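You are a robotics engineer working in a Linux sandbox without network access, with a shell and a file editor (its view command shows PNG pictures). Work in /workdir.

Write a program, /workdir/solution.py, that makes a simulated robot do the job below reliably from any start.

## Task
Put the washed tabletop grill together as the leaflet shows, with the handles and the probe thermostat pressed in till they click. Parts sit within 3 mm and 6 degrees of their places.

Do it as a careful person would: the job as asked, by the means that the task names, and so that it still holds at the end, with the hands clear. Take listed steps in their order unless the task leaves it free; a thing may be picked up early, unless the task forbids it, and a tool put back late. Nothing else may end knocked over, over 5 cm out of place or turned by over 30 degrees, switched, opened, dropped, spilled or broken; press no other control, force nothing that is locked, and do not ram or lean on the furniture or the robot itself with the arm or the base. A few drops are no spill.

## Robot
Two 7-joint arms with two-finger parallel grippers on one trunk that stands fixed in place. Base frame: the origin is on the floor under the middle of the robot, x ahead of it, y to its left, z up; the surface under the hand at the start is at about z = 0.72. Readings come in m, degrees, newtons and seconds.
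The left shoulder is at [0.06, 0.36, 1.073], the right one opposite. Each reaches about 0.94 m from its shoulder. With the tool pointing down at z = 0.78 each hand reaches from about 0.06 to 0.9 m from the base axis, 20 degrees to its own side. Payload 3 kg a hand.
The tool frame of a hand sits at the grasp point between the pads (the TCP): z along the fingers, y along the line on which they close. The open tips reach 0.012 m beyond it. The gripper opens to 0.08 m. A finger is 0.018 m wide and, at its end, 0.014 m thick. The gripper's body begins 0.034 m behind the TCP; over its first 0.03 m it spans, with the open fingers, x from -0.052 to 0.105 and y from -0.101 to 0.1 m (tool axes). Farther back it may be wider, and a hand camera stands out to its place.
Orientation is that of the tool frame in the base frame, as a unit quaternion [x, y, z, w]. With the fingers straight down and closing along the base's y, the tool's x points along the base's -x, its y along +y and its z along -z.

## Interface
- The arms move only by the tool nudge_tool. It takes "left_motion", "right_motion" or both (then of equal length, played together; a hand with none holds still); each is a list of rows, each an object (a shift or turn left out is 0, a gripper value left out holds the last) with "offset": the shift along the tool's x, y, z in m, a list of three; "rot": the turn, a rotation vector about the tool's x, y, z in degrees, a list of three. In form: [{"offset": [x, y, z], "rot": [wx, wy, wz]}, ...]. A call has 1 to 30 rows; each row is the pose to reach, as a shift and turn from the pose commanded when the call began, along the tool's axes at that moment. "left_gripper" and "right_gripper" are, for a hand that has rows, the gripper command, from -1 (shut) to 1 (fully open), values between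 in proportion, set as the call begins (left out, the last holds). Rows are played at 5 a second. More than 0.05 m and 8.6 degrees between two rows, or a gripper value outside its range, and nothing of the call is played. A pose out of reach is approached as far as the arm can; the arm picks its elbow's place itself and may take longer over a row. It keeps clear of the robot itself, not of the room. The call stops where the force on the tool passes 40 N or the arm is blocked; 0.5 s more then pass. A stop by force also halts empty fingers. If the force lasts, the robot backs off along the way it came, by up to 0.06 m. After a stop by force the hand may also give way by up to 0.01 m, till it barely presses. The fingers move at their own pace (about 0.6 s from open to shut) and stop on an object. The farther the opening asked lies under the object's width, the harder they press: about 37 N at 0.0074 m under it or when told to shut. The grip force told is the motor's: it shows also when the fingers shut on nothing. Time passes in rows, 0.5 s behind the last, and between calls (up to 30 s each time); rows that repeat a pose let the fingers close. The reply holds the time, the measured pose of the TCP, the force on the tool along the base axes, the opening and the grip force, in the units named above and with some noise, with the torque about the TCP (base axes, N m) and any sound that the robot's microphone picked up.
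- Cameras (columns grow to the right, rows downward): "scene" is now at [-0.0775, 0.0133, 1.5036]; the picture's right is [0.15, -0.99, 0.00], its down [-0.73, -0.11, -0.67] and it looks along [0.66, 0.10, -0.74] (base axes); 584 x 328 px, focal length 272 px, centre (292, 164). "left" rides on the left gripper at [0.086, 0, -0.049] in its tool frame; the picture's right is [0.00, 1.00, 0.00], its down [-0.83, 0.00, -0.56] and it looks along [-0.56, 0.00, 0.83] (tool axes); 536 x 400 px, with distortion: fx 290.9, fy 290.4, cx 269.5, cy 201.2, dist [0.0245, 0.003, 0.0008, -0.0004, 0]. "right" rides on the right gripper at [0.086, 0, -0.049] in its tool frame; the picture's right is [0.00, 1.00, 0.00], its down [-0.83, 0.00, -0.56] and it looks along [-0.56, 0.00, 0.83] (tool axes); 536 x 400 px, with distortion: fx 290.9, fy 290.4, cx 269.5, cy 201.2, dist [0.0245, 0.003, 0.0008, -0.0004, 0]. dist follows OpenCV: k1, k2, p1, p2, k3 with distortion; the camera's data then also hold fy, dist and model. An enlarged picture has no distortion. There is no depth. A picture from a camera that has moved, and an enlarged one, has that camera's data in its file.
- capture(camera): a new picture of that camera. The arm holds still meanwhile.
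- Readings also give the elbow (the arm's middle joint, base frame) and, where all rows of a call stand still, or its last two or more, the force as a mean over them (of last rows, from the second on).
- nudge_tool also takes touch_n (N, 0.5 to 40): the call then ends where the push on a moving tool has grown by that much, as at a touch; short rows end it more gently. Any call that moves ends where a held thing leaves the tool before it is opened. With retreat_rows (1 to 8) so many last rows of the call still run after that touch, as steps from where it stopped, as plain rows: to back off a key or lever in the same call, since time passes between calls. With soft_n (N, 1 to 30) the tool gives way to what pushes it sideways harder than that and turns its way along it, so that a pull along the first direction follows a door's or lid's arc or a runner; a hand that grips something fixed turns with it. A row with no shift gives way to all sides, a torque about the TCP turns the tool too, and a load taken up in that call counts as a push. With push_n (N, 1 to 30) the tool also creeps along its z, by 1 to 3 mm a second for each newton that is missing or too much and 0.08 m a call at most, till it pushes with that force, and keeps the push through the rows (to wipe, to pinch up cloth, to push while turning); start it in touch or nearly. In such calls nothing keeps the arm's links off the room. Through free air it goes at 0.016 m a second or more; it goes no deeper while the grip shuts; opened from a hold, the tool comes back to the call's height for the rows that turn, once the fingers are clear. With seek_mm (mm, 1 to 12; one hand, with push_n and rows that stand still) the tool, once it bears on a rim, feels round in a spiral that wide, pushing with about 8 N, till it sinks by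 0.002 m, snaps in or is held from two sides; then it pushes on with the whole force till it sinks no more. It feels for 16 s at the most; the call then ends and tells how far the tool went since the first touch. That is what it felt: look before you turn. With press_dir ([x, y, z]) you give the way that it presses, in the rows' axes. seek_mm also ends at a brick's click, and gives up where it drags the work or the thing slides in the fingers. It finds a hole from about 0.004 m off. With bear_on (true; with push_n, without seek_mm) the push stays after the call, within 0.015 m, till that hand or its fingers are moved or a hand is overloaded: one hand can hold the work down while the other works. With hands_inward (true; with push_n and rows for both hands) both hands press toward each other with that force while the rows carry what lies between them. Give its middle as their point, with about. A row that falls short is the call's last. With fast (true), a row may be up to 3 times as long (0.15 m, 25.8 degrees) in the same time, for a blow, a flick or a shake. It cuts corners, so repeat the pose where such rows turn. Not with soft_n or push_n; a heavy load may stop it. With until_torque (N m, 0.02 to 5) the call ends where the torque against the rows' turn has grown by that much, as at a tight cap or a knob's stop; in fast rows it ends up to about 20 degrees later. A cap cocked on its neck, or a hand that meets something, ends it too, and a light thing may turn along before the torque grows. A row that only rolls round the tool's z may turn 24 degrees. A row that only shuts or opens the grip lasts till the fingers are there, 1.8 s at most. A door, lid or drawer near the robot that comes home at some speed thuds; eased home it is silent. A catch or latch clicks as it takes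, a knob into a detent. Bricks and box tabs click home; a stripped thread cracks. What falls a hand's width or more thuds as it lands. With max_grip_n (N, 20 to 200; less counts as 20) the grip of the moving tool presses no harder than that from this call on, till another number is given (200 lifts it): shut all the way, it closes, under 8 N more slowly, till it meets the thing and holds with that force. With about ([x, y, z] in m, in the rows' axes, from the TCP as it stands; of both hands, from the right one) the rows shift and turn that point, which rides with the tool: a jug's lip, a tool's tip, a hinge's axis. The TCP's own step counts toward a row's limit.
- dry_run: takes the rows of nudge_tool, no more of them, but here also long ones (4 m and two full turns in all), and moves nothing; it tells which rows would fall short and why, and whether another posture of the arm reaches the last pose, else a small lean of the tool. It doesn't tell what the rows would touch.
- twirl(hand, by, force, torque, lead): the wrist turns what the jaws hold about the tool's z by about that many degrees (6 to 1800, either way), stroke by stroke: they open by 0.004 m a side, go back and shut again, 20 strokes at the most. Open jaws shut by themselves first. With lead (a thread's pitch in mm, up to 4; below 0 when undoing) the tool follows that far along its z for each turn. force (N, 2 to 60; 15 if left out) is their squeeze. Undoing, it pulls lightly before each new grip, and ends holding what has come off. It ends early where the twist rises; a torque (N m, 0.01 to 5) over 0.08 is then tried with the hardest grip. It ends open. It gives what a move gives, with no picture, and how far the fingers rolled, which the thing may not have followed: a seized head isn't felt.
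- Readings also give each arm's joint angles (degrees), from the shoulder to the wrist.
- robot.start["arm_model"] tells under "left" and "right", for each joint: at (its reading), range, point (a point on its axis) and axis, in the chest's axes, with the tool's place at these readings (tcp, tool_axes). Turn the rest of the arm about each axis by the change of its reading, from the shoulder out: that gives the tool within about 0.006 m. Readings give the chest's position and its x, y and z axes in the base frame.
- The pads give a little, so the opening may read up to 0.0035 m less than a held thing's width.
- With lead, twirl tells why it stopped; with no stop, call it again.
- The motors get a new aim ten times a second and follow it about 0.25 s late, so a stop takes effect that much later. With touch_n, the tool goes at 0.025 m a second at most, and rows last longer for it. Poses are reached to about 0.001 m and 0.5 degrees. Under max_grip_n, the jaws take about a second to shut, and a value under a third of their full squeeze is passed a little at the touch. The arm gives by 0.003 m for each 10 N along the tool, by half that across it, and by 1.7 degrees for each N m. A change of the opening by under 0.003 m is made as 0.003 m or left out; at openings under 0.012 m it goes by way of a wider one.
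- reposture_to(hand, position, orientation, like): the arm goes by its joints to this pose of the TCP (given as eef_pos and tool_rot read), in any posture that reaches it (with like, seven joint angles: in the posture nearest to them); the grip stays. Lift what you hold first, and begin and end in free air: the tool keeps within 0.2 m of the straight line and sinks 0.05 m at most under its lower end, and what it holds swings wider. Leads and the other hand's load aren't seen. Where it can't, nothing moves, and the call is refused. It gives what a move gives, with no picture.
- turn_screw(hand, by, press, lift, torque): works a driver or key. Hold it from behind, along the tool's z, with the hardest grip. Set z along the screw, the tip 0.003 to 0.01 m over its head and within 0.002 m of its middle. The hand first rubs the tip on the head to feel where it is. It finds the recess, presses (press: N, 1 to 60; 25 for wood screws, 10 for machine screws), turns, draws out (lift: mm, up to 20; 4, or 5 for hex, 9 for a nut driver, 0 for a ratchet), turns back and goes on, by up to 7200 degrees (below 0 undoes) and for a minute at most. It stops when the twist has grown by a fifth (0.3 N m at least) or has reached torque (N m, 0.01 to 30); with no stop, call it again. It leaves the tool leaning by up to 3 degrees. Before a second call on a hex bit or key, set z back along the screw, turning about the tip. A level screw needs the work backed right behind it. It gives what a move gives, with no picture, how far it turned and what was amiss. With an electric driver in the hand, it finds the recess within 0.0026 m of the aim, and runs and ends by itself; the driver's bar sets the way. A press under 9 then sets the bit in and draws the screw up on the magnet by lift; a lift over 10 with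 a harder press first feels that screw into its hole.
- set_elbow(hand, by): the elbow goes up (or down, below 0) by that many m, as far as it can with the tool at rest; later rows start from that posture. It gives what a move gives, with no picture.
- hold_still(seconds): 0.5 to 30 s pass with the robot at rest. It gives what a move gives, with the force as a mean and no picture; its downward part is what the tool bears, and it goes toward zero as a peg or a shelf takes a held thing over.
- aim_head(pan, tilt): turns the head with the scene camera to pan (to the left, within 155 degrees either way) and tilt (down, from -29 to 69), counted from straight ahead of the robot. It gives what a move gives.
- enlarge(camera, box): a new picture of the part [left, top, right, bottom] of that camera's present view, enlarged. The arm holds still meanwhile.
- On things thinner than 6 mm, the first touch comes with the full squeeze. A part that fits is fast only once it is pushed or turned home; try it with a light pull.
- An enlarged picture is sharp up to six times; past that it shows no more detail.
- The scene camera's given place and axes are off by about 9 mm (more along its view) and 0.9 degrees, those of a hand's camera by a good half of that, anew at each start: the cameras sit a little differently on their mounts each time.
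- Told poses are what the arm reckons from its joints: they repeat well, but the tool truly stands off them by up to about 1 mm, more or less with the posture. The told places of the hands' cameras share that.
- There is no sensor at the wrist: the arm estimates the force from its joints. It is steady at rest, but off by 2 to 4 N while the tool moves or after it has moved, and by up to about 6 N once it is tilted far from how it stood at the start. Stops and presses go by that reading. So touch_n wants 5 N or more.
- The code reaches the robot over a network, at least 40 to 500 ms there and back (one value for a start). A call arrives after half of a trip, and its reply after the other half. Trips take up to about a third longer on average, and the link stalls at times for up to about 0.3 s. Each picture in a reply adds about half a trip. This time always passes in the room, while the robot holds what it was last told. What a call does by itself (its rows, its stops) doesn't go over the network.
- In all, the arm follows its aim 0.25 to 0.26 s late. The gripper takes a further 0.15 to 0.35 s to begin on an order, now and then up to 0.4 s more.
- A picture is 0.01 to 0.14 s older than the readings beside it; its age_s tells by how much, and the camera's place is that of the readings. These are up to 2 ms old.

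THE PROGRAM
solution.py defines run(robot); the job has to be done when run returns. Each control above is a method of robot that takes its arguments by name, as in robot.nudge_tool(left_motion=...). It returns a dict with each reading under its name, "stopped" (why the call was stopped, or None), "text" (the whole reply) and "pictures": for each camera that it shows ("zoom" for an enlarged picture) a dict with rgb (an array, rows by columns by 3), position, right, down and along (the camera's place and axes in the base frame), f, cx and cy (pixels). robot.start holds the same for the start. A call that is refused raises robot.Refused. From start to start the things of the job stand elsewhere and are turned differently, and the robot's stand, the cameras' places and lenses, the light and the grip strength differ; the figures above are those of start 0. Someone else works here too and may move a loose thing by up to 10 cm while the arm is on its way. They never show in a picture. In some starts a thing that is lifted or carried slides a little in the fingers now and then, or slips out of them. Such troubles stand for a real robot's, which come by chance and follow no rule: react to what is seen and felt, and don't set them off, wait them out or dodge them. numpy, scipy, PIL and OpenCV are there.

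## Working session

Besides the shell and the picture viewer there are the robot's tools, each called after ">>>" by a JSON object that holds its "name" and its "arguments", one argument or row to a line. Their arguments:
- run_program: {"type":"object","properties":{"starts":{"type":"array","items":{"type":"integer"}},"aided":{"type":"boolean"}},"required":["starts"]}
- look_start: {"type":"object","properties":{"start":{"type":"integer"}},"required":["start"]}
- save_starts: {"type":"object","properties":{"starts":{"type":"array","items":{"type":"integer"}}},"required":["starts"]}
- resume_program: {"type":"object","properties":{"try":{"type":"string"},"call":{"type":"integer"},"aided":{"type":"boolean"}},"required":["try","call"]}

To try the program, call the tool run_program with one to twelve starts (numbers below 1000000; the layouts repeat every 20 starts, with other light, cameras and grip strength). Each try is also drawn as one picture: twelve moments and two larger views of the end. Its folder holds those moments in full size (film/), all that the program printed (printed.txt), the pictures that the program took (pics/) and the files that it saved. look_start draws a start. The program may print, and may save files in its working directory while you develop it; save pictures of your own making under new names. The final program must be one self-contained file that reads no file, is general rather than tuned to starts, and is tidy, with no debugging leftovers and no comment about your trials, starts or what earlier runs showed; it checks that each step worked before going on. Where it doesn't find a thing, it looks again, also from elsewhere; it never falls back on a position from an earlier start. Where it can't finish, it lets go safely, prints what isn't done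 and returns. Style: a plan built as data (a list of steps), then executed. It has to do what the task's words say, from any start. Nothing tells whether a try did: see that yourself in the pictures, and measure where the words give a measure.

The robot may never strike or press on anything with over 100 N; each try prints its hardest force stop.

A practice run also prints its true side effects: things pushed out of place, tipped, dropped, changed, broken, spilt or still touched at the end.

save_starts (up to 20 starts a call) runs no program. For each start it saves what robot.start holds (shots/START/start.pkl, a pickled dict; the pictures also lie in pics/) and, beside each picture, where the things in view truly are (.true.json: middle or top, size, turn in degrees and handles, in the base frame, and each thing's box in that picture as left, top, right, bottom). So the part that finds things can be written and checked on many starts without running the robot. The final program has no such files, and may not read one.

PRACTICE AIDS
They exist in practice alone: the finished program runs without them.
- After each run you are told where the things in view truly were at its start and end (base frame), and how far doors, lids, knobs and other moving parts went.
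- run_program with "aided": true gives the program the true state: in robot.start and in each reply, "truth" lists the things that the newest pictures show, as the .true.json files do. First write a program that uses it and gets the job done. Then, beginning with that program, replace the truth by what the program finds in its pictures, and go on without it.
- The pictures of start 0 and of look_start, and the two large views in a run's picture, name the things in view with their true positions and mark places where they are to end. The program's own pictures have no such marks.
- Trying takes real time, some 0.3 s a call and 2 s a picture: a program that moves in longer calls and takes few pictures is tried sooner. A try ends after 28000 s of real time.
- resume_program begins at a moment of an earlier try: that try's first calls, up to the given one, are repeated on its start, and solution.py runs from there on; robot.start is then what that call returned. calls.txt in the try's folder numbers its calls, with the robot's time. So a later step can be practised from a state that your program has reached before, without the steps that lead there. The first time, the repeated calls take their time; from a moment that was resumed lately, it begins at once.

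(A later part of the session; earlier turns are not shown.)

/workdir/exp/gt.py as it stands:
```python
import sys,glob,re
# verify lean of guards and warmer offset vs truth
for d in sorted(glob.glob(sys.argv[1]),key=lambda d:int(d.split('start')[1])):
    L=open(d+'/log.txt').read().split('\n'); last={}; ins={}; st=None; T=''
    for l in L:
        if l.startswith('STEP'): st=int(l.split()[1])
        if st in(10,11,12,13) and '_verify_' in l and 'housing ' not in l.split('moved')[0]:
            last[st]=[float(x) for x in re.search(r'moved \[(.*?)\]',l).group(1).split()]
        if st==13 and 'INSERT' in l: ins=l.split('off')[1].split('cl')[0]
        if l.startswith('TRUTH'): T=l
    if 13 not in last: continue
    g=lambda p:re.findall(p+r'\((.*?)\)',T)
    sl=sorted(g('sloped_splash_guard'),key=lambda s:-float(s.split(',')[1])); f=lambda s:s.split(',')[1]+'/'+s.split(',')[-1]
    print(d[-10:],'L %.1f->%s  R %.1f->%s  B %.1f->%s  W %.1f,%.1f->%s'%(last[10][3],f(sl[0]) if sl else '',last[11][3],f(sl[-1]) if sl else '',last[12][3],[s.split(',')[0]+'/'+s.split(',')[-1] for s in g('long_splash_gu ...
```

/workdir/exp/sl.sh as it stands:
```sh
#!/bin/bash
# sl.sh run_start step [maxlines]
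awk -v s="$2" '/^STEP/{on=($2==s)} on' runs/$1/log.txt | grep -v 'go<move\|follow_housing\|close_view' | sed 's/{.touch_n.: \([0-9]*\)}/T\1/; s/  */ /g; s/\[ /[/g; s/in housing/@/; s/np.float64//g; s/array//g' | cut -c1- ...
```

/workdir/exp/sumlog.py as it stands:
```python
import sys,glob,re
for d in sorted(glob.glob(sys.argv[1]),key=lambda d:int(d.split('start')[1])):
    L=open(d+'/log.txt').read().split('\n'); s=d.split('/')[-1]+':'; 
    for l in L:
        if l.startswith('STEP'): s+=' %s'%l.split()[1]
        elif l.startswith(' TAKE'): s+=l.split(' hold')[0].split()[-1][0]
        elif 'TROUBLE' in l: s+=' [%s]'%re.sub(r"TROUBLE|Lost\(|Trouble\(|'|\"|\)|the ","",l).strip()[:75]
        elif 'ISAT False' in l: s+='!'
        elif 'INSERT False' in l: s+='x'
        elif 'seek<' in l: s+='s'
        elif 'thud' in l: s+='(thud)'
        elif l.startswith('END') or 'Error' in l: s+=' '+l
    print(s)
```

>>> {"name": "run_program", "arguments": {
  "starts": [82,83,85,86,92,93,94,95,96,97,98,99],
  "aided": true
}}

```text
start 82: the program ran to its end; ended at 1052 s after 592 calls; force stops 0; side effects: none; picture: runs/022_start82/film.png
truly, at the start (base frame, m): grill housing middle [0.665, 0.265, 0.751], turned -90.0 degrees; cooking plate middle [0.589, 0.616, 0.739], turned -84.0 degrees; heat reflector middle [0.767, 0.634, 0.735], turned -84.0 degrees; insulator middle [0.65, 0.05, 0.739], turned -90.0 degrees; insulator middle [0.65, 0.007, 0.739], turned -90.0 degrees; insulator middle [0.594, 0.088, 0.728], turned 3.0 degrees; insulator middle [0.65, -0.079, 0.739], turned -90.0 degrees; heating element middle [0.813, -0.054, 0.737], turned 74.0 degrees; grease chute middle [0.65, -0.128, 0.739], turned -90.0 degrees;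 grease cup middle [0.554, -0.075, 0.739], turned -90.0 degrees; bun warmer middle [0.68, -0.228, 0.733], turned 173.0 degrees; long splash guard middle [0.855, 0.24, 0.759], turned -96.0 degrees; sloped splash guard middle [0.83, 0.243, 0.759], turned -96.0 degrees; sloped splash guard middle [0.805, 0.245, 0.759], turned -96.0 degrees; carrying handle middle [0.705, 0.018, 0.751], turned 0.0 degrees; carrying handle middle [0.705, -0.092, 0.751], turned 0.0 degrees
truly, at the end (base frame, m): grill housing middle [0.665, 0.265, 0.751], turned -90.0 degrees; cooking plate middle [0.665, 0.265, 0.79], turned -90.0 degrees; heat reflector middle [0.664, 0.264, 0.767], turned -90.0 degrees; insulator middle [0.72, 0.36, 0.773], turned -56.0 degrees; insulator middle [0.72, 0.17, 0.773], turned 101.0 degrees; insulator middle [0.61, 0.169, 0.773], turned -98.0 degrees; insulator middle [0.61, 0.36, 0.773], turned 165.0 degrees; heating element middle [0.667, 0.264, 0.771], turned -90.0 degrees; grease chute middle [0.576, 0.265, 0.771], turned -91.0 degrees; grease cup middle [0.592, 0.266, 0.743], turned -90.0 degrees; bun warmer middle [0.708, 0.267, 0.826], turned -90.0 degrees; long splash guard middle [0.755, 0.265, 0.799], turned -90.0 degrees; sloped splash guard middle [0.67, 0.393, 0.799], turned 0.0 degrees; sloped splash guard middle [0.67, 0.138, 0.799], turned 0.0 degrees; carrying handle middle [0.665, 0.418, 0.782], turned 90.0 degrees; carrying handle middle [0.665, 0.112, 0.782], turned -90.0 degrees

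start 83: the program ran to its end; ended at 957 s after 522 calls; force stops 0; side effects: none; picture: runs/022_start83/film.png
truly, at the start (base frame, m): grill housing middle [0.615, 0.115, 0.751], turned -90.0 degrees; cooking plate middle [0.519, 0.454, 0.739], turned -84.0 degrees; heat reflector middle [0.705, 0.498, 0.735], turned 84.0 degrees; insulator middle [0.695, -0.191, 0.739], turned -42.0 degrees; insulator middle [0.553, -0.222, 0.739], turned -91.0 degrees; insulator middle [0.614, -0.104, 0.739], turned 158.0 degrees; insulator middle [0.6, -0.229, 0.739], turned -90.0 degrees; heating element middle [0.791, -0.18, 0.734], turned -96.0 degrees; grease chute middle [0.6, -0.278, 0.739], turned -90.0 degrees; grease cup middle [0.481, -0.237, 0.739], turned -5.0 degrees; bun warmer middle [0.587, -0.401, 0.733], turned -19.0 degrees; long splash guard middle [0.807, 0.081, 0.759], turned -94.0 degrees; sloped splash guard middle [0.782, 0.083, 0.759], turned -94.0 degrees; sloped splash guard middle [0.757, 0.084, 0.759], turned -94.0 degrees; carrying handle middle [0.655, -0.132, 0.751], turned 0.0 degrees; carrying handle middle [0.655, -0.242, 0.751], turned 0.0 degrees
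truly, at the end (base frame, m): grill housing middle [0.616, 0.115, 0.751], turned -90.0 degrees; cooking plate middle [0.614, 0.115, 0.79], turned -90.0 degrees; heat reflector middle [0.616, 0.115, 0.767], turned -90.0 degrees; insulator middle [0.56, 0.209, 0.773], turned -68.0 degrees; insulator middle [0.67, 0.21, 0.773], turned -143.0 degrees; heating element middle [0.615, 0.114, 0.771], turned -90.0 degrees; grease chute middle [0.526, 0.114, 0.771], turned -87.0 degrees; grease cup middle [0.543, 0.115, 0.743], turned -90.0 degrees; bun warmer middle [0.659, 0.114, 0.826], turned -90.0 degrees; long splash guard middle [0.706, 0.115, 0.799], turned -90.0 degrees; sloped splash guard middle [0.62, 0.242, 0.799], turned 0.0 degrees; sloped splash guard middle [0.621, -0.013, 0.799], turned 0.0 degrees; carrying handle middle [0.615, 0.268, 0.782], turned -90.0 degrees; carrying handle middle [0.616, -0.038, 0.782], turned -90.0 degrees; probe thermostat middle [0.499, 0.026, 0.748], turned -90.0 degrees; plate drying board middle [0.602, 0.462, 0.723], turned -84.0 degrees

start 85: the program ran to its end; ended at 924 s after 491 calls; force stops 0; side effects: none; picture: runs/022_start85/film.png
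truly, at the start (base frame, m): grill housing middle [0.515, 0.065, 0.751], turned -90.0 degrees; cooking plate middle [0.435, 0.406, 0.739], turned -86.0 degrees; heat reflector middle [0.649, 0.468, 0.735], turned -86.0 degrees; insulator middle [0.483, -0.137, 0.739], turned 88.0 degrees; insulator middle [0.512, -0.194, 0.739], turned -172.0 degrees; insulator middle [0.5, -0.236, 0.739], turned -90.0 degrees; insulator middle [0.5, -0.279, 0.739], turned -90.0 degrees; heating element middle [0.68, -0.376, 0.734], turned 92.0 degrees; grease chute middle [0.513, -0.323, 0.739], turned 85.0 degrees; grease cup middle [0.406, -0.282, 0.739], turned -130.0 degrees; bun warmer middle [0.47, -0.439, 0.733], turned 18.0 degrees; long splash guard middle [0.698, 0.068, 0.759], turned -89.0 degrees; sloped splash guard middle [0.673, 0.067, 0.759], turned -89.0 degrees; sloped splash guard middle [0.648, 0.066, 0.759], turned -89.0 degrees; carrying handle middle [0.555, -0.182, 0.751], turned 0.0 degrees; carrying handle middle [0.555, -0.292, 0.751], turned 0.0 degrees
truly, at the end (base frame, m): grill housing middle [0.517, 0.064, 0.751], turned -89.0 degrees; cooking plate middle [0.516, 0.064, 0.79], turned -89.0 degrees; heat reflector middle [0.517, 0.064, 0.767], turned -89.0 degrees; insulator middle [0.573, -0.03, 0.773], turned 2.0 degrees; insulator middle [0.46, 0.158, 0.773], turned -151.0 degrees; heating element middle [0.517, 0.064, 0.771], turned -89.0 degrees; grease chute middle [0.428, 0.063, 0.771], turned 89.0 degrees; grease cup middle [0.444, 0.062, 0.743], turned -89.0 degrees; bun warmer middle [0.559, 0.065, 0.826], turned 91.0 degrees; long splash guard middle [0.608, 0.065, 0.799], turned -89.0 degrees; sloped splash guard middle [0.52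, 0.191, 0.799], turned 1.0 degrees; sloped splash guard middle [0.523, -0.064, 0.799], turned 1.0 degrees; carrying handle middle [0.515, 0.217, 0.782], turned -89.0 degrees; carrying handle middle [0.52, -0.089, 0.782], turned -89.0 degrees; probe thermostat middle [0.402, -0.026, 0.748], turned -89.0 degrees; plate drying board middle [0.518, 0.412, 0.723], turned -86.0 degrees

start 86: the program ran to its end; ended at 997 s after 575 calls; force stops 0; side effects: none; picture: runs/022_start86/film.png
truly, at the start (base frame, m): grill housing middle [0.565, 0.215, 0.751], turned -90.0 degrees; cooking plate middle [0.458, 0.583, 0.739], turned -93.0 degrees; heat reflector middle [0.637, 0.575, 0.735], turned -93.0 degrees; insulator middle [0.55, 0.0, 0.739], turned -90.0 degrees; insulator middle [0.55, -0.043, 0.739], turned -90.0 degrees; insulator middle [0.476, 0.043, 0.728], turned -176.0 degrees; insulator middle [0.55, -0.129, 0.739], turned -90.0 degrees; heating element middle [0.686, -0.086, 0.737], turned -90.0 degrees; grease chute middle [0.55, -0.178, 0.739], turned -90.0 degrees; grease cup middle [0.433, -0.124, 0.739], turned 115.0 degrees; bun warmer middle [0.574, -0.316, 0.73], turned -5.0 degrees; long splash guard middle [0.765, 0.229, 0.759], turned -91.0 degrees; sloped splash guard middle [0.74, 0.229, 0.759], turned -91.0 degrees; sloped splash guard middle [0.715, 0.23, 0.759], turned -91.0 degrees; carrying handle middle [0.605, -0.032, 0.751], turned 0.0 degrees; carrying handle middle [0.605, -0.142, 0.751], turned 0.0 degrees
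truly, at the end (base frame, m): grill housing middle [0.565, 0.215, 0.751], turned -90.0 degrees; cooking plate middle [0.566, 0.215, 0.79], turned -90.0 degrees; heat reflector middle [0.565, 0.214, 0.767], turned -90.0 degrees; insulator middle [0.51, 0.309, 0.773], turned 94.0 degrees; insulator middle [0.619, 0.12, 0.773], turned 5.0 degrees; insulator middle [0.51, 0.12, 0.773], turned 52.0 degrees; heating element middle [0.565, 0.215, 0.771], turned -90.0 degrees; grease chute middle [0.477, 0.215, 0.771], turned -91.0 degrees; grease cup middle [0.492, 0.216, 0.743], turned -90.0 degrees; bun warmer middle [0.608, 0.216, 0.826], turned -90.0 degrees; long splash guard middle [0.656, 0.214, 0.799], turned -90.0 degrees; sloped splash guard middle [0.569, 0.342, 0.799], turned 0.0 degrees; sloped splash guard middle [0.571, 0.087, 0.799], turned 0.0 degrees; carrying handle middle [0.565, 0.062, 0.782], turned -90.0 degrees; carrying handle middle [0.565, 0.368, 0.782], turned 90.0 degrees; probe thermostat middle [0.448, 0.127, 0.748], turned -90.0 degrees

start 92: the program ran to its end; ended at 890 s after 517 calls; force stops 0; side effects: none; picture: runs/022_start92/film.png
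truly, at the start (base frame, m): grill housing middle [0.615, 0.115, 0.751], turned -90.0 degrees; cooking plate middle [0.531, 0.475, 0.739], turned -94.0 degrees; heat reflector middle [0.71, 0.463, 0.735], turned -94.0 degrees; insulator middle [0.592, -0.123, 0.739], turned -90.0 degrees; insulator middle [0.573, -0.07, 0.728], turned 177.0 degrees; insulator middle [0.481, -0.045, 0.733], turned -165.0 degrees; insulator middle [0.625, -0.161, 0.739], turned -11.0 degrees; heating element middle [0.754, -0.187, 0.737], turned -86.0 degrees; grease chute middle [0.625, -0.289, 0.739], turned -86.0 degrees; grease cup middle [0.526, -0.242, 0.739], turned -86.0 degrees; bun warmer middle [0.644, -0.341, 0.736], turned 4.0 degrees; long splash guard middle [0.808, 0.133, 0.759], turned -95.0 degrees; sloped splash guard middle [0.783, 0.136, 0.759], turned -95.0 degrees; sloped splash guard middle [0.758, 0.138, 0.759], turned -95.0 degrees; carrying handle middle [0.67, -0.139, 0.751], turned 4.0 degrees; carrying handle middle [0.677, -0.249, 0.751], turned 4.0 degrees
truly, at the end (base frame, m): grill housing middle [0.615, 0.115, 0.751], turned -90.0 degrees; cooking plate middle [0.615, 0.114, 0.79], turned -90.0 degrees; heat reflector middle [0.615, 0.115, 0.767], turned -89.0 degrees; insulator middle [0.561, 0.02, 0.773], turned -97.0 degrees; heating element middle [0.617, 0.114, 0.771], turned -90.0 degrees; grease chute middle [0.525, 0.115, 0.771], turned -90.0 degrees; grease cup middle [0.542, 0.115, 0.743], turned -89.0 degrees; bun warmer middle [0.659, 0.116, 0.826], turned 90.0 degrees; long splash guard middle [0.706, 0.114, 0.799], turned -90.0 degrees; sloped splash guard middle [0.62, 0.243, 0.799], turned 0.0 degrees; sloped splash guard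 middle [0.62, -0.013, 0.799], turned 0.0 degrees; carrying handle middle [0.614, 0.268, 0.782], turned -90.0 degrees; carrying handle middle [0.616, -0.038, 0.782], turned 90.0 degrees; probe thermostat middle [0.499, 0.026, 0.748], turned -90.0 degrees; plate drying board middle [0.614, 0.469, 0.723], turned -94.0 degrees; fittings drying board middle [0.636, -0.23, 0.729], turned -86.0 degrees

start 93: the program ran to its end; ended at 916 s after 505 calls; force stops 0; side effects: none; picture: runs/022_start93/film.png
truly, at the start (base frame, m): grill housing middle [0.515, 0.215, 0.751], turned -90.0 degrees; cooking plate middle [0.39, 0.621, 0.738], turned 84.0 degrees; heat reflector middle [0.626, 0.54, 0.735], turned -79.0 degrees; insulator middle [0.457, -0.206, 0.739], turned -45.0 degrees; insulator middle [0.515, -0.014, 0.739], turned -145.0 degrees; insulator middle [0.415, -0.196, 0.739], turned 72.0 degrees; insulator middle [0.606, -0.197, 0.739], turned 167.0 degrees; heating element middle [0.636, -0.086, 0.737], turned -90.0 degrees; grease chute middle [0.527, -0.223, 0.739], turned -58.0 degrees; grease cup middle [0.404, -0.125, 0.739], turned -90.0 degrees; bun warmer middle [0.492, -0.323, 0.73], turned -166.0 degrees; long splash guard middle [0.71, 0.233, 0.759], turned -89.0 degrees; sloped splash guard middle [0.685, 0.232, 0.759], turned -89.0 degrees; sloped splash guard middle [0.66, 0.232, 0.759], turned -89.0 degrees; carrying handle middle [0.555, -0.032, 0.751], turned 0.0 degrees; carrying handle middle [0.555, -0.142, 0.751], turned 0.0 degrees
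truly, at the end (base frame, m): grill housing middle [0.515, 0.215, 0.751], turned -90.0 degrees; cooking plate middle [0.513, 0.216, 0.79], turned -90.0 degrees; heat reflector middle [0.515, 0.215, 0.767], turned -90.0 degrees; heating element middle [0.515, 0.214, 0.771], turned -90.0 degrees; grease chute middle [0.426, 0.215, 0.771], turned -90.0 degrees; grease cup middle [0.442, 0.215, 0.743], turned -90.0 degrees; bun warmer middle [0.557, 0.216, 0.826], turned -90.0 degrees; long splash guard middle [0.606, 0.216, 0.799], turned -90.0 degrees; sloped splash guard middle [0.52, 0.343, 0.799], turned 0.0 degrees; sloped splash guard middle [0.52, 0.088, 0.799], turned 0.0 degrees; carrying handle middle [0.515, 0.368, 0.782], turned 90.0 degrees; carrying handle middle [0.515, 0.062, 0.782], turned -90.0 degrees; probe thermostat middle [0.398, 0.127, 0.748], turned -90.0 degrees; plate drying board middle [0.508, 0.54, 0.723], turned -92.0 degrees

start 94: the program ran to its end; ended at 904 s after 485 calls; force stops 0; side effects: none; picture: runs/022_start94/film.png
truly, at the start (base frame, m): grill housing middle [0.665, 0.115, 0.751], turned -90.0 degrees; cooking plate middle [0.618, 0.492, 0.739], turned -90.0 degrees; heat reflector middle [0.797, 0.492, 0.735], turned -90.0 degrees; insulator middle [0.591, -0.071, 0.733], turned -86.0 degrees; insulator middle [0.65, -0.143, 0.739], turned -90.0 degrees; insulator middle [0.609, -0.308, 0.739], turned -169.0 degrees; insulator middle [0.724, -0.313, 0.739], turned -69.0 degrees; heating element middle [0.786, -0.186, 0.737], turned -90.0 degrees; grease chute middle [0.54, -0.307, 0.739], turned -136.0 degrees; grease cup middle [0.554, -0.225, 0.739], turned -90.0 degrees;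 bun warmer middle [0.671, -0.379, 0.733], turned -176.0 degrees; long splash guard middle [0.863, 0.122, 0.759], turned -90.0 degrees; sloped splash guard middle [0.838, 0.122, 0.759], turned -90.0 degrees; sloped splash guard middle [0.813, 0.122, 0.759], turned -90.0 degrees; carrying handle middle [0.705, -0.132, 0.751], turned 0.0 degrees; carrying handle middle [0.705, -0.242, 0.751], turned 0.0 degrees
truly, at the end (base frame, m): grill housing middle [0.665, 0.115, 0.751], turned -90.0 degrees; cooking plate middle [0.665, 0.116, 0.79], turned -90.0 degrees; heat reflector middle [0.666, 0.116, 0.767], turned -90.0 degrees; insulator middle [0.72, 0.209, 0.773], turned 37.0 degrees; insulator middle [0.61, 0.21, 0.773], turned 78.0 degrees; heating element middle [0.665, 0.114, 0.771], turned -90.0 degrees; grease chute middle [0.577, 0.114, 0.771], turned -90.0 degrees; grease cup middle [0.592, 0.115, 0.743], turned -90.0 degrees; bun warmer middle [0.708, 0.115, 0.826], turned 90.0 degrees; long splash guard middle [0.756, 0.115, 0.799], turned -90.0 degrees; sloped splash guard middle [0.671, 0.243, 0.799], turned 0.0 degrees; sloped splash guard middle [0.671, -0.013, 0.799], turned 0.0 degrees; carrying handle middle [0.665, 0.268, 0.782], turned 90.0 degrees; carrying handle middle [0.665, -0.038, 0.782], turned -90.0 degrees; probe thermostat middle [0.548, 0.027, 0.748], turned -90.0 degrees; plate drying board middle [0.701, 0.492, 0.723], turned -90.0 degrees

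start 95: the program ran to its end; ended at 1066 s after 553 calls; force stops 0; side effects: none; picture: runs/022_start95/film.png
truly, at the start (base frame, m): grill housing middle [0.665, 0.265, 0.751], turned -90.0 degrees; cooking plate middle [0.611, 0.642, 0.739], turned -95.0 degrees; heat reflector middle [0.789, 0.628, 0.735], turned -95.0 degrees; insulator middle [0.627, 0.051, 0.739], turned 140.0 degrees; insulator middle [0.636, -0.038, 0.739], turned 98.0 degrees; insulator middle [0.67, -0.039, 0.739], turned -100.0 degrees; insulator middle [0.657, -0.079, 0.739], turned -86.0 degrees; heating element middle [0.84, -0.138, 0.734], turned 94.0 degrees; grease chute middle [0.66, -0.128, 0.739], turned -86.0 degrees; grease cup middle [0.561, -0.082, 0.739], turned -86.0 degrees; bun warmer middle [0.653, -0.243, 0.733], turned -151.0 degrees; long splash guard middle [0.853, 0.307, 0.759], turned -88.0 degrees; sloped splash guard middle [0.828, 0.306, 0.759], turned -88.0 degrees; sloped splash guard middle [0.803, 0.305, 0.759], turned -88.0 degrees; carrying handle middle [0.705, 0.022, 0.751], turned 4.0 degrees; carrying handle middle [0.713, -0.088, 0.751], turned 4.0 degrees
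truly, at the end (base frame, m): grill housing middle [0.665, 0.265, 0.751], turned -90.0 degrees; cooking plate middle [0.666, 0.264, 0.79], turned -90.0 degrees; heat reflector middle [0.666, 0.266, 0.767], turned -90.0 degrees; insulator middle [0.719, 0.36, 0.773], turned -43.0 degrees; heating element middle [0.665, 0.265, 0.771], turned -90.0 degrees; grease chute middle [0.576, 0.266, 0.771], turned -90.0 degrees; grease cup middle [0.592, 0.264, 0.743], turned -90.0 degrees; bun warmer middle [0.709, 0.265, 0.826], turned 90.0 degrees; long splash guard middle [0.755, 0.265, 0.799], turned -90.0 degrees; sloped splash guard middle [0.671, 0.392, 0.799], turned 0.0 degrees; sloped splash guard middle [0.669, 0.137, 0.799], turned 0.0 degrees; carrying handle middle [0.665, 0.418, 0.782], turned 90.0 degrees; carrying handle middle [0.665, 0.112, 0.782], turned -90.0 degrees; probe thermostat middle [0.548, 0.177, 0.748], turned -90.0 degrees; plate drying board middle [0.694, 0.636, 0.723], turned -95.0 degrees

start 96: the program ran to its end; ended at 1145 s after 534 calls; force stops 0; side effects: none; picture: runs/022_start96/film.png
truly, at the start (base frame, m): grill housing middle [0.665, 0.165, 0.751], turned -90.0 degrees; cooking plate middle [0.582, 0.527, 0.739], turned -83.0 degrees; heat reflector middle [0.76, 0.55, 0.735], turned -83.0 degrees; insulator middle [0.669, -0.025, 0.733], turned -168.0 degrees; insulator middle [0.637, -0.108, 0.739], turned 44.0 degrees; insulator middle [0.648, -0.143, 0.739], turned -91.0 degrees; insulator middle [0.647, -0.186, 0.739], turned -91.0 degrees; heating element middle [0.784, -0.144, 0.737], turned -91.0 degrees; grease chute middle [0.647, -0.235, 0.739], turned -91.0 degrees; grease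 cup middle [0.538, -0.181, 0.739], turned 54.0 degrees; bun warmer middle [0.594, -0.317, 0.733], turned -179.0 degrees; long splash guard middle [0.861, 0.158, 0.759], turned -88.0 degrees; sloped splash guard middle [0.836, 0.158, 0.759], turned -88.0 degrees; sloped splash guard middle [0.811, 0.157, 0.759], turned -88.0 degrees; carrying handle middle [0.704, -0.09, 0.751], turned -1.0 degrees; carrying handle middle [0.702, -0.2, 0.751], turned -1.0 degrees
truly, at the end (base frame, m): grill housing middle [0.665, 0.165, 0.751], turned -90.0 degrees; cooking plate middle [0.665, 0.165, 0.79], turned -90.0 degrees; heat reflector middle [0.666, 0.164, 0.767], turned -90.0 degrees; insulator middle [0.72, 0.26, 0.773], turned -52.0 degrees; heating element middle [0.665, 0.165, 0.771], turned -89.0 degrees; grease chute middle [0.576, 0.166, 0.771], turned -90.0 degrees; grease cup middle [0.592, 0.167, 0.743], turned -90.0 degrees; bun warmer middle [0.709, 0.165, 0.826], turned 90.0 degrees; long splash guard middle [0.756, 0.164, 0.799], turned -90.0 degrees; sloped splash guard middle [0.671, 0.292, 0.799], turned 0.0 degrees; sloped splash guard middle [0.67, 0.036, 0.799], turned 0.0 degrees; carrying handle middle [0.666, 0.318, 0.782], turned -90.0 degrees; carrying handle middle [0.665, 0.012, 0.782], turned -90.0 degrees; probe thermostat middle [0.548, 0.077, 0.748], turned -90.0 degrees; plate drying board middle [0.664, 0.538, 0.723], turned -83.0 degrees

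start 97: the program ran to its end; ended at 1751 s after 777 calls; force stops 0; side effects: none; picture: runs/022_start97/film.png
truly, at the start (base frame, m): grill housing middle [0.515, 0.215, 0.751], turned -90.0 degrees; cooking plate middle [0.417, 0.545, 0.739], turned -84.0 degrees; heat reflector middle [0.595, 0.564, 0.735], turned -84.0 degrees; insulator middle [0.498, -0.028, 0.739], turned 67.0 degrees; insulator middle [0.417, 0.025, 0.733], turned -120.0 degrees; insulator middle [0.506, -0.099, 0.739], turned -90.0 degrees; insulator middle [0.506, -0.142, 0.739], turned -90.0 degrees; heating element middle [0.684, -0.146, 0.737], turned -100.0 degrees; grease chute middle [0.506, -0.191, 0.739], turned -90.0 degrees; grease cup middle [0.407, -0.15, 0.739], turned -173.0 degrees; bun warmer middle [0.463, -0.298, 0.73], turned -21.0 degrees; long splash guard middle [0.714, 0.167, 0.759], turned -94.0 degrees; sloped splash guard middle [0.689, 0.169, 0.759], turned -94.0 degrees; sloped splash guard middle [0.664, 0.17, 0.759], turned -94.0 degrees; carrying handle middle [0.56, -0.044, 0.751], turned 0.0 degrees; carrying handle middle [0.561, -0.154, 0.751], turned 0.0 degrees
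truly, at the end (base frame, m): grill housing middle [0.515, 0.215, 0.751], turned -90.0 degrees; cooking plate middle [0.514, 0.217, 0.79], turned -90.0 degrees; heat reflector middle [0.516, 0.215, 0.767], turned -90.0 degrees; insulator middle [0.46, 0.31, 0.773], turned -19.0 degrees; insulator middle [0.46, 0.12, 0.773], turned 6.0 degrees; heating element middle [0.516, 0.215, 0.771], turned -90.0 degrees; grease chute middle [0.425, 0.216, 0.771], turned -90.0 degrees; grease cup middle [0.442, 0.214, 0.743], turned -90.0 degrees; bun warmer middle [0.558, 0.214, 0.826], turned 90.0 degrees; long splash guard middle [0.606, 0.214, 0.799], turned -90.0 degrees; sloped splash guard middle [0.521, 0.342, 0.799], turned 0.0 degrees; sloped splash guard middle [0.52, 0.087, 0.799], turned 0.0 degrees; carrying handle middle [0.515, 0.062, 0.782], turned -90.0 degrees; carrying handle middle [0.515, 0.368, 0.782], turned 90.0 degrees; probe thermostat middle [0.398, 0.127, 0.748], turned -90.0 degrees; plate drying board middle [0.5, 0.554, 0.723], turned -84.0 degrees

start 98: the program ran to its end; ended at 831 s after 467 calls; force stops 0; side effects: none; picture: runs/022_start98/film.png
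truly, at the start (base frame, m): grill housing middle [0.565, 0.065, 0.751], turned -90.0 degrees; cooking plate middle [0.511, 0.422, 0.739], turned -86.0 degrees; heat reflector middle [0.689, 0.434, 0.735], turned -86.0 degrees; insulator middle [0.435, -0.108, 0.733], turned -154.0 degrees; insulator middle [0.55, -0.193, 0.739], turned -90.0 degrees; insulator middle [0.55, -0.236, 0.739], turned -90.0 degrees; insulator middle [0.557, -0.177, 0.739], turned 101.0 degrees; heating element middle [0.703, -0.248, 0.737], turned -98.0 degrees; grease chute middle [0.55, -0.328, 0.739], turned -90.0 degrees; grease cup middle [0.454, -0.275, 0.739], turned -90.0 degrees; bun warmer middle [0.565, -0.382, 0.736], turned 0.0 degrees; long splash guard middle [0.747, 0.022, 0.759], turned -93.0 degrees; sloped splash guard middle [0.722, 0.024, 0.759], turned -93.0 degrees; sloped splash guard middle [0.697, 0.025, 0.759], turned -93.0 degrees; carrying handle middle [0.605, -0.182, 0.751], turned 0.0 degrees; carrying handle middle [0.605, -0.292, 0.751], turned 0.0 degrees
truly, at the end (base frame, m): grill housing middle [0.566, 0.064, 0.751], turned -89.0 degrees; cooking plate middle [0.565, 0.065, 0.79], turned -90.0 degrees; heat reflector middle [0.568, 0.064, 0.767], turned -89.0 degrees; heating element middle [0.566, 0.064, 0.771], turned -89.0 degrees; grease chute middle [0.476, 0.063, 0.771], turned -89.0 degrees; grease cup middle [0.493, 0.063, 0.743], turned -90.0 degrees; bun warmer middle [0.608, 0.064, 0.826], turned 91.0 degrees; long splash guard middle [0.658, 0.065, 0.799], turned -89.0 degrees; sloped splash guard middle [0.57, 0.191, 0.799], turned 1.0 degrees; sloped splash guard middle [0.572, -0.064, 0.799], turned 1.0 degrees; carrying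 handle middle [0.564, 0.217, 0.782], turned 91.0 degrees; carrying handle middle [0.569, -0.089, 0.782], turned -89.0 degrees; probe thermostat middle [0.451, -0.026, 0.748], turned -89.0 degrees; plate drying board middle [0.594, 0.428, 0.723], turned -86.0 degrees; fittings drying board middle [0.565, -0.27, 0.729], turned -90.0 degrees

start 99: the program ran to its end; ended at 945 s after 501 calls; force stops 0; side effects: none; picture: runs/022_start99/film.png
truly, at the start (base frame, m): grill housing middle [0.665, 0.065, 0.751], turned -90.0 degrees; cooking plate middle [0.581, 0.407, 0.739], turned -83.0 degrees; heat reflector middle [0.758, 0.43, 0.735], turned -83.0 degrees; insulator middle [0.661, -0.151, 0.739], turned -85.0 degrees; insulator middle [0.664, -0.194, 0.739], turned -85.0 degrees; insulator middle [0.604, -0.362, 0.739], turned -36.0 degrees; insulator middle [0.672, -0.279, 0.739], turned -85.0 degrees; heating element middle [0.803, -0.225, 0.737], turned -85.0 degrees; grease chute middle [0.676, -0.328, 0.739], turned -85.0 degrees; grease cup middle [0.575, -0.269, 0.739], turned 13.0 degrees; bun warmer middle [0.739, -0.417, 0.73], turned -170.0 degrees; long splash guard middle [0.866, 0.082, 0.759], turned -89.0 degrees; sloped splash guard middle [0.841, 0.082, 0.759], turned -89.0 degrees; sloped splash guard middle [0.816, 0.081, 0.759], turned -89.0 degrees; carrying handle middle [0.718, -0.178, 0.751], turned 5.0 degrees; carrying handle middle [0.727, -0.288, 0.751], turned 5.0 degrees
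truly, at the end (base frame, m): grill housing middle [0.665, 0.065, 0.751], turned -90.0 degrees; cooking plate middle [0.667, 0.065, 0.79], turned -90.0 degrees; heat reflector middle [0.665, 0.065, 0.767], turned -90.0 degrees; insulator middle [0.61, 0.16, 0.773], turned -103.0 degrees; insulator middle [0.72, 0.16, 0.773], turned 9.0 degrees; heating element middle [0.665, 0.064, 0.771], turned -89.0 degrees; grease chute middle [0.575, 0.065, 0.771], turned -90.0 degrees; grease cup middle [0.592, 0.064, 0.743], turned -90.0 degrees; bun warmer middle [0.708, 0.064, 0.826], turned -90.0 degrees; long splash guard middle [0.756, 0.065, 0.799], turned -90.0 degrees; sloped splash guard middle [0.672, 0.192, 0.799], turned 0.0 degrees; sloped splash guard middle [0.671, -0.063, 0.799], turned 0.0 degrees; carrying handle middle [0.665, 0.218, 0.782], turned -90.0 degrees; carrying handle middle [0.665, -0.088, 0.782], turned -90.0 degrees; probe thermostat middle [0.548, -0.023, 0.748], turned -90.0 degrees; plate drying board middle [0.663, 0.418, 0.723], turned -83.0 degrees
```

```bash
cd /workdir; cp -r src tmp/src_022; python3 exp/sumlog.py 'runs/022_*' | cut -c1-900; python3 exp/gt.py 'runs/022_*'; cat tmp/mc.out | cut -c1-400
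```

```text
022_start82: 0l 1l 2l 3l 4l 5rrl 6rr 7l 8l 9r 10l 11lx 12l 13l 14rxx 15r END t 1052 real 1952 calls 592
022_start83: 0r 1l 2l 3r 4r 5r 6r 7l 8l 9r 10l 11l 12lx 13r [bun warmer slipped out of fingers call 418]r 14l 15r END t 957 real 1852 calls 522
022_start85: 0r 1l 2l 3l 4l 5r 6r 7l 8r 9r 10l 11r 12l 13r 14l 15l END t 924 real 1837 calls 491
022_start86: 0r 1l 2l 3r 4l 5rrr 6r 7l!!l 8l 9r 10l 11l 12l 13r 14r [probe thermostat is not where it was call 496]r 15r END t 997 real 1898 calls 575
022_start92: 0r 1l 2l 3r 4l 5rrr 6r 7l 8l 9r 10l 11l 12l 13r 14l 15l END t 890 real 1711 calls 517
022_start93: 0r 1l 2l 3l 4l 5r 6r 7l 8l 9r 10l 11l 12l 13r 14r 15l!!r END t 915 real 1750 calls 505
022_start94: 0r 1l 2l 3r 4l 5r 6r 7l 8l 9r 10l 11l 12l 13r 14l 15l END t 903 real 1746 calls 485
022_start95: 0l 1l 2l 3l 4l 5l 6rl [heating element slipped out of fingers call 221]l 7l 8l 9r 10l 11l 12l 13r!!l 14r 15r END t 1065 real 1961 calls 553
022_start96: 0r 1l 2l 3l 4l 5r 6r [heating element slipped out of fingers call 211]r 7l 8l 9r 10l 11l 12l 13r [bun warmer slipped out of fingers call 429]r 14r 15r END t 1144 real 1971 calls 534
022_start97: 0r 1l 2l 3r 4l 5r 6r 7l 8l 9r 10l [sloped splash guard slipped out of fingers call 313]lxxx 11l 12l 13l [bun warmer is not where it was call 474]r [bun warmer is not where it was call 513] [(choose no bun warmer is to be found call 592] [(choose no bun warmer is to be found call 675]l 14r 15r END t 1750 real 2890 calls 777
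022_start98: 0r 1l 2l 3r 4r 5r 6r 7l 8r 9r 10l 11r 12l 13r 14l 15l END t 831 real 1615 calls 467
022_start99: 0r 1l 2l 3r 4r 5r 6r 7l 8rl 9r 10l 11l 12l 13r 14l 15r END t 945 real 1779 calls 501
22_start82 L 1.9->128/1  R -3.2->-127/4  B -1.1->['90/2']  W 1.2,-1.4->['43,2,106']  [-0.4  1.3 -0.2] 
22_start83 L 2.3->127/2  R -1.8->-128/1  B -2.3->['90/3']  W -0.2,-0.4->['43,-1,106']  [ 0.5 -0.5 -0.1] 
22_start85 L 2.0->127/2  R -1.7->-128/1  B -2.7->['91/4']  W -0.8,0.6->['42,0,106']  [-0.2  0.3  0.5] 
22_start86 L 2.8->127/3  R -2.0->-128/2  B -2.1->['91/2']  W -0.2,1.4->['43,1,106']  [ 0.2  0.3 -0.3] 
22_start92 L 1.6->128/1  R -2.4->-128/3  B -1.6->['91/2']  W 1.2,0.7->['44,1,106']  [ 0.1 -0.2  0.1] 
22_start93 L 1.9->128/1  R -2.7->-127/3  B -2.3->['91/2']  W -1.0,-0.0->['42,1,106']  [-0.4 -0.1 -0.1] 
22_start94 L 2.1->128/2  R -2.0->-128/2  B -2.3->['91/2']  W -0.7,0.4->['43,0,106']  [0.3 0.1 0.7] 
22_start95 L 2.4->127/3  R -1.5->-128/1  B -1.8->['90/2']  W 0.1,0.2->['44,0,106']  [ 0.7 -0.1  0.3] 
22_start96 L 2.4->127/4  R -1.6->-129/0  B -2.3->['91/3']  W -0.1,0.5->['44,0,106']  [-0.   0.2  0. ] 
22_start97 L 3.4->127/5  R -2.3->-128/1  B -2.4->['91/3']  W -0.4,0.7->['43,-1,106']  [-0.3  0.2 -0. ] 
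22_start98 L 2.8->127/4  R -1.5->-128/0  B -2.8->['92/6']  W -1.2,0.1->['42,-1,106']  [-0.4 -0.1 -0. ] 
22_start99 L 2.6->127/3  R -1.9->-128/1  B 2.5->['91/3']  W 0.6,-0.4->['43,-1,106']  [0.7 0.3 0.6] 
grease chute 0 of 60 85s 
insulator 1 of 60 678s 8/2(-2,-177)
bun warmer 0 of 60 164s 
heating element 2 of 60 182s 2/0(179,-255) 2/1(188,-263)
heat reflector 0 of 60 9s 
cooking plate 1 of 60 27s 5/0(-162,305)
```

```bash
cd /workdir && exp/sl.sh 022_start97 13 400 200 | grep 'TAKE\|_take_\|TROUBLE\|RETRACE\|examine\|RECOG' | sed 's/RECOGNISE bun warmer//' | cut -c1-150 | awk 'NR<=16 || /RETRACE|TROUBLE|TAKE|_take_/' | head -40; grep 'RECOGNISE bun' runs/022_start97/log.txt | head -3 | cut -c1-200; grep TRUTH runs/022_start97/log.txt | wc -c
```

```text
  v [9, 10] [] missing 1 scores [0.22, 0.2, 0.05] 2s
  v [11, 12] [] missing 1 scores [0.57, 0.15, 0.13] 2s
  v [9, 10] [] missing 1 scores [0.22, 0.2, 0.05] 2s
 FIT f220_examine_warmer 0.70/1029 0.66/511 0.76/519 moved [-0.1 -0.5 -1.7 -0.1 0.6 0.2] @ [-52. -512.5 0.3 0.6 -0.5 69.5]
 FIT f221_examine_warmer 0.62/1029 0.61/510 0.64/519 moved [0.2 0.5 -2. -0.1 -0.4 0.2] @ [-52.8 -511.9 -0.1 1.2 -1.3 69.5]
  v [11, 12] [([-52. , -512.5, 0.3, 0.6, -0.5, 69.5])] missing 0 scores [0.57, 0.15, 0.13] 14s
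 TAKE bun warmer left hold 0 slack 0 at [-52. -512.5 0.3 0.6 -0.5 69.5] to [43. 0. 96. 0. 0. 0.]
 FIT f223_take_warmer 0.71/323 moved [1.5 -0.1 1.2 0.4 -0. -0.1] @ [-52.5 -513.8 1.4 0.8 0.3 -110.6]
 FIT f224_take_warmer 0.72/323 moved [1.5 0.3 1.2 0.5 -0.1 -0.1] @ [-52.2 -514. 1.4 0.8 0.2 -110.6]
 TROUBLE Lost('the bun warmer is not where it was') call 474
 FIT f226_examine_warmer 0.62/1031 0.64/512 0.60/519 moved [-0.6 -0.3 -0.9 0.2 2.2 -0.1] @ [-51.8 -511.9 0.2 2.6 2.1 -110.4]
 FIT f227_examine_warmer 0.61/931 0.58/412 0.62/519 moved [-2.3 -0.9 -2.2 0.2 7.3 -0. ] @ [-51.8 -510. -1.1 7.5 5.5 -110.3]
 RETRACE 2 bun warmer last [-52. -512.5 0.3 0.6 0.7 -110.5] -> [] 57s
  v [13, 14] [] missing 1 scores [0.14, 0.21, 0.06] 2s
  v [15, 16] [] missing 1 scores [0.56, 0.13, 0.07] 2s
  v [13, 14] [] missing 1 scores [0.14, 0.21, 0.06] 2s
 TAKE bun warmer right hold 0 slack 0 at [-51.8 -512.7 0.3 0.4 -0.1 69.6] to [43. 0. 96. 0. 0. 0.]
 FIT f233_take_warmer 0.50/319 moved [0.7 -0.2 -1. -0.7 0.1 -0.5] @ [-52.3 -513.2 -0.7 -0.3 1.1 -110.9]
 FIT f234_take_warmer 0.50/317 moved [0.7 -1. -1.3 -0.8 0.1 -0.5] @ [-53. -513. -0.9 -0.4 1.2 -110.9]
 TROUBLE Lost('the bun warmer is not where it was') call 513
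 RETRACE 3 bun warmer last [-51.9 -512.7 0.3 0.1 0.4 -110.4] -> [] 66s
 TROUBLE(choose) Trouble('no bun warmer is to be found') call 592
 RETRACE 4 bun warmer last [-51.9 -512.7 0.3 0.1 0.4 -110.4] -> [] 67s
 TROUBLE(choose) Trouble('no bun warmer is to be found') call 675
 RETRACE 5 bun warmer last [-51.9 -512.7 0.3 0.1 0.4 -110.4] -> [(([-52. , -512.6, 0.9, 0.3, 0.7, -110.4]), False)] 61s
 TAKE bun warmer left hold 1 slack 0 at [-52. -512.6 0.9 0.3 0.7 -110.4] to [43. 0. 96. 0. 0. 0.]
 FIT f255_take_warmer 0.93/284 moved [-1.5 -0.1 0.3 -0.3 -0. -0.1] @ [-52.5 -514. 1.2 0.4 -0.5 69.5]
  RECOGNISE bun warmer v [5, 6] [] missing 1 scores [0.23, 0.09, 0.15] 13s
  RECOGNISE bun warmer v [7, 8] [] missing 1 scores [0.57, 0.18, 0.07] 11s
  RECOGNISE bun warmer v [5, 6] [] missing 1 scores [0.25, 0.09, -0.0] 4s
479
```

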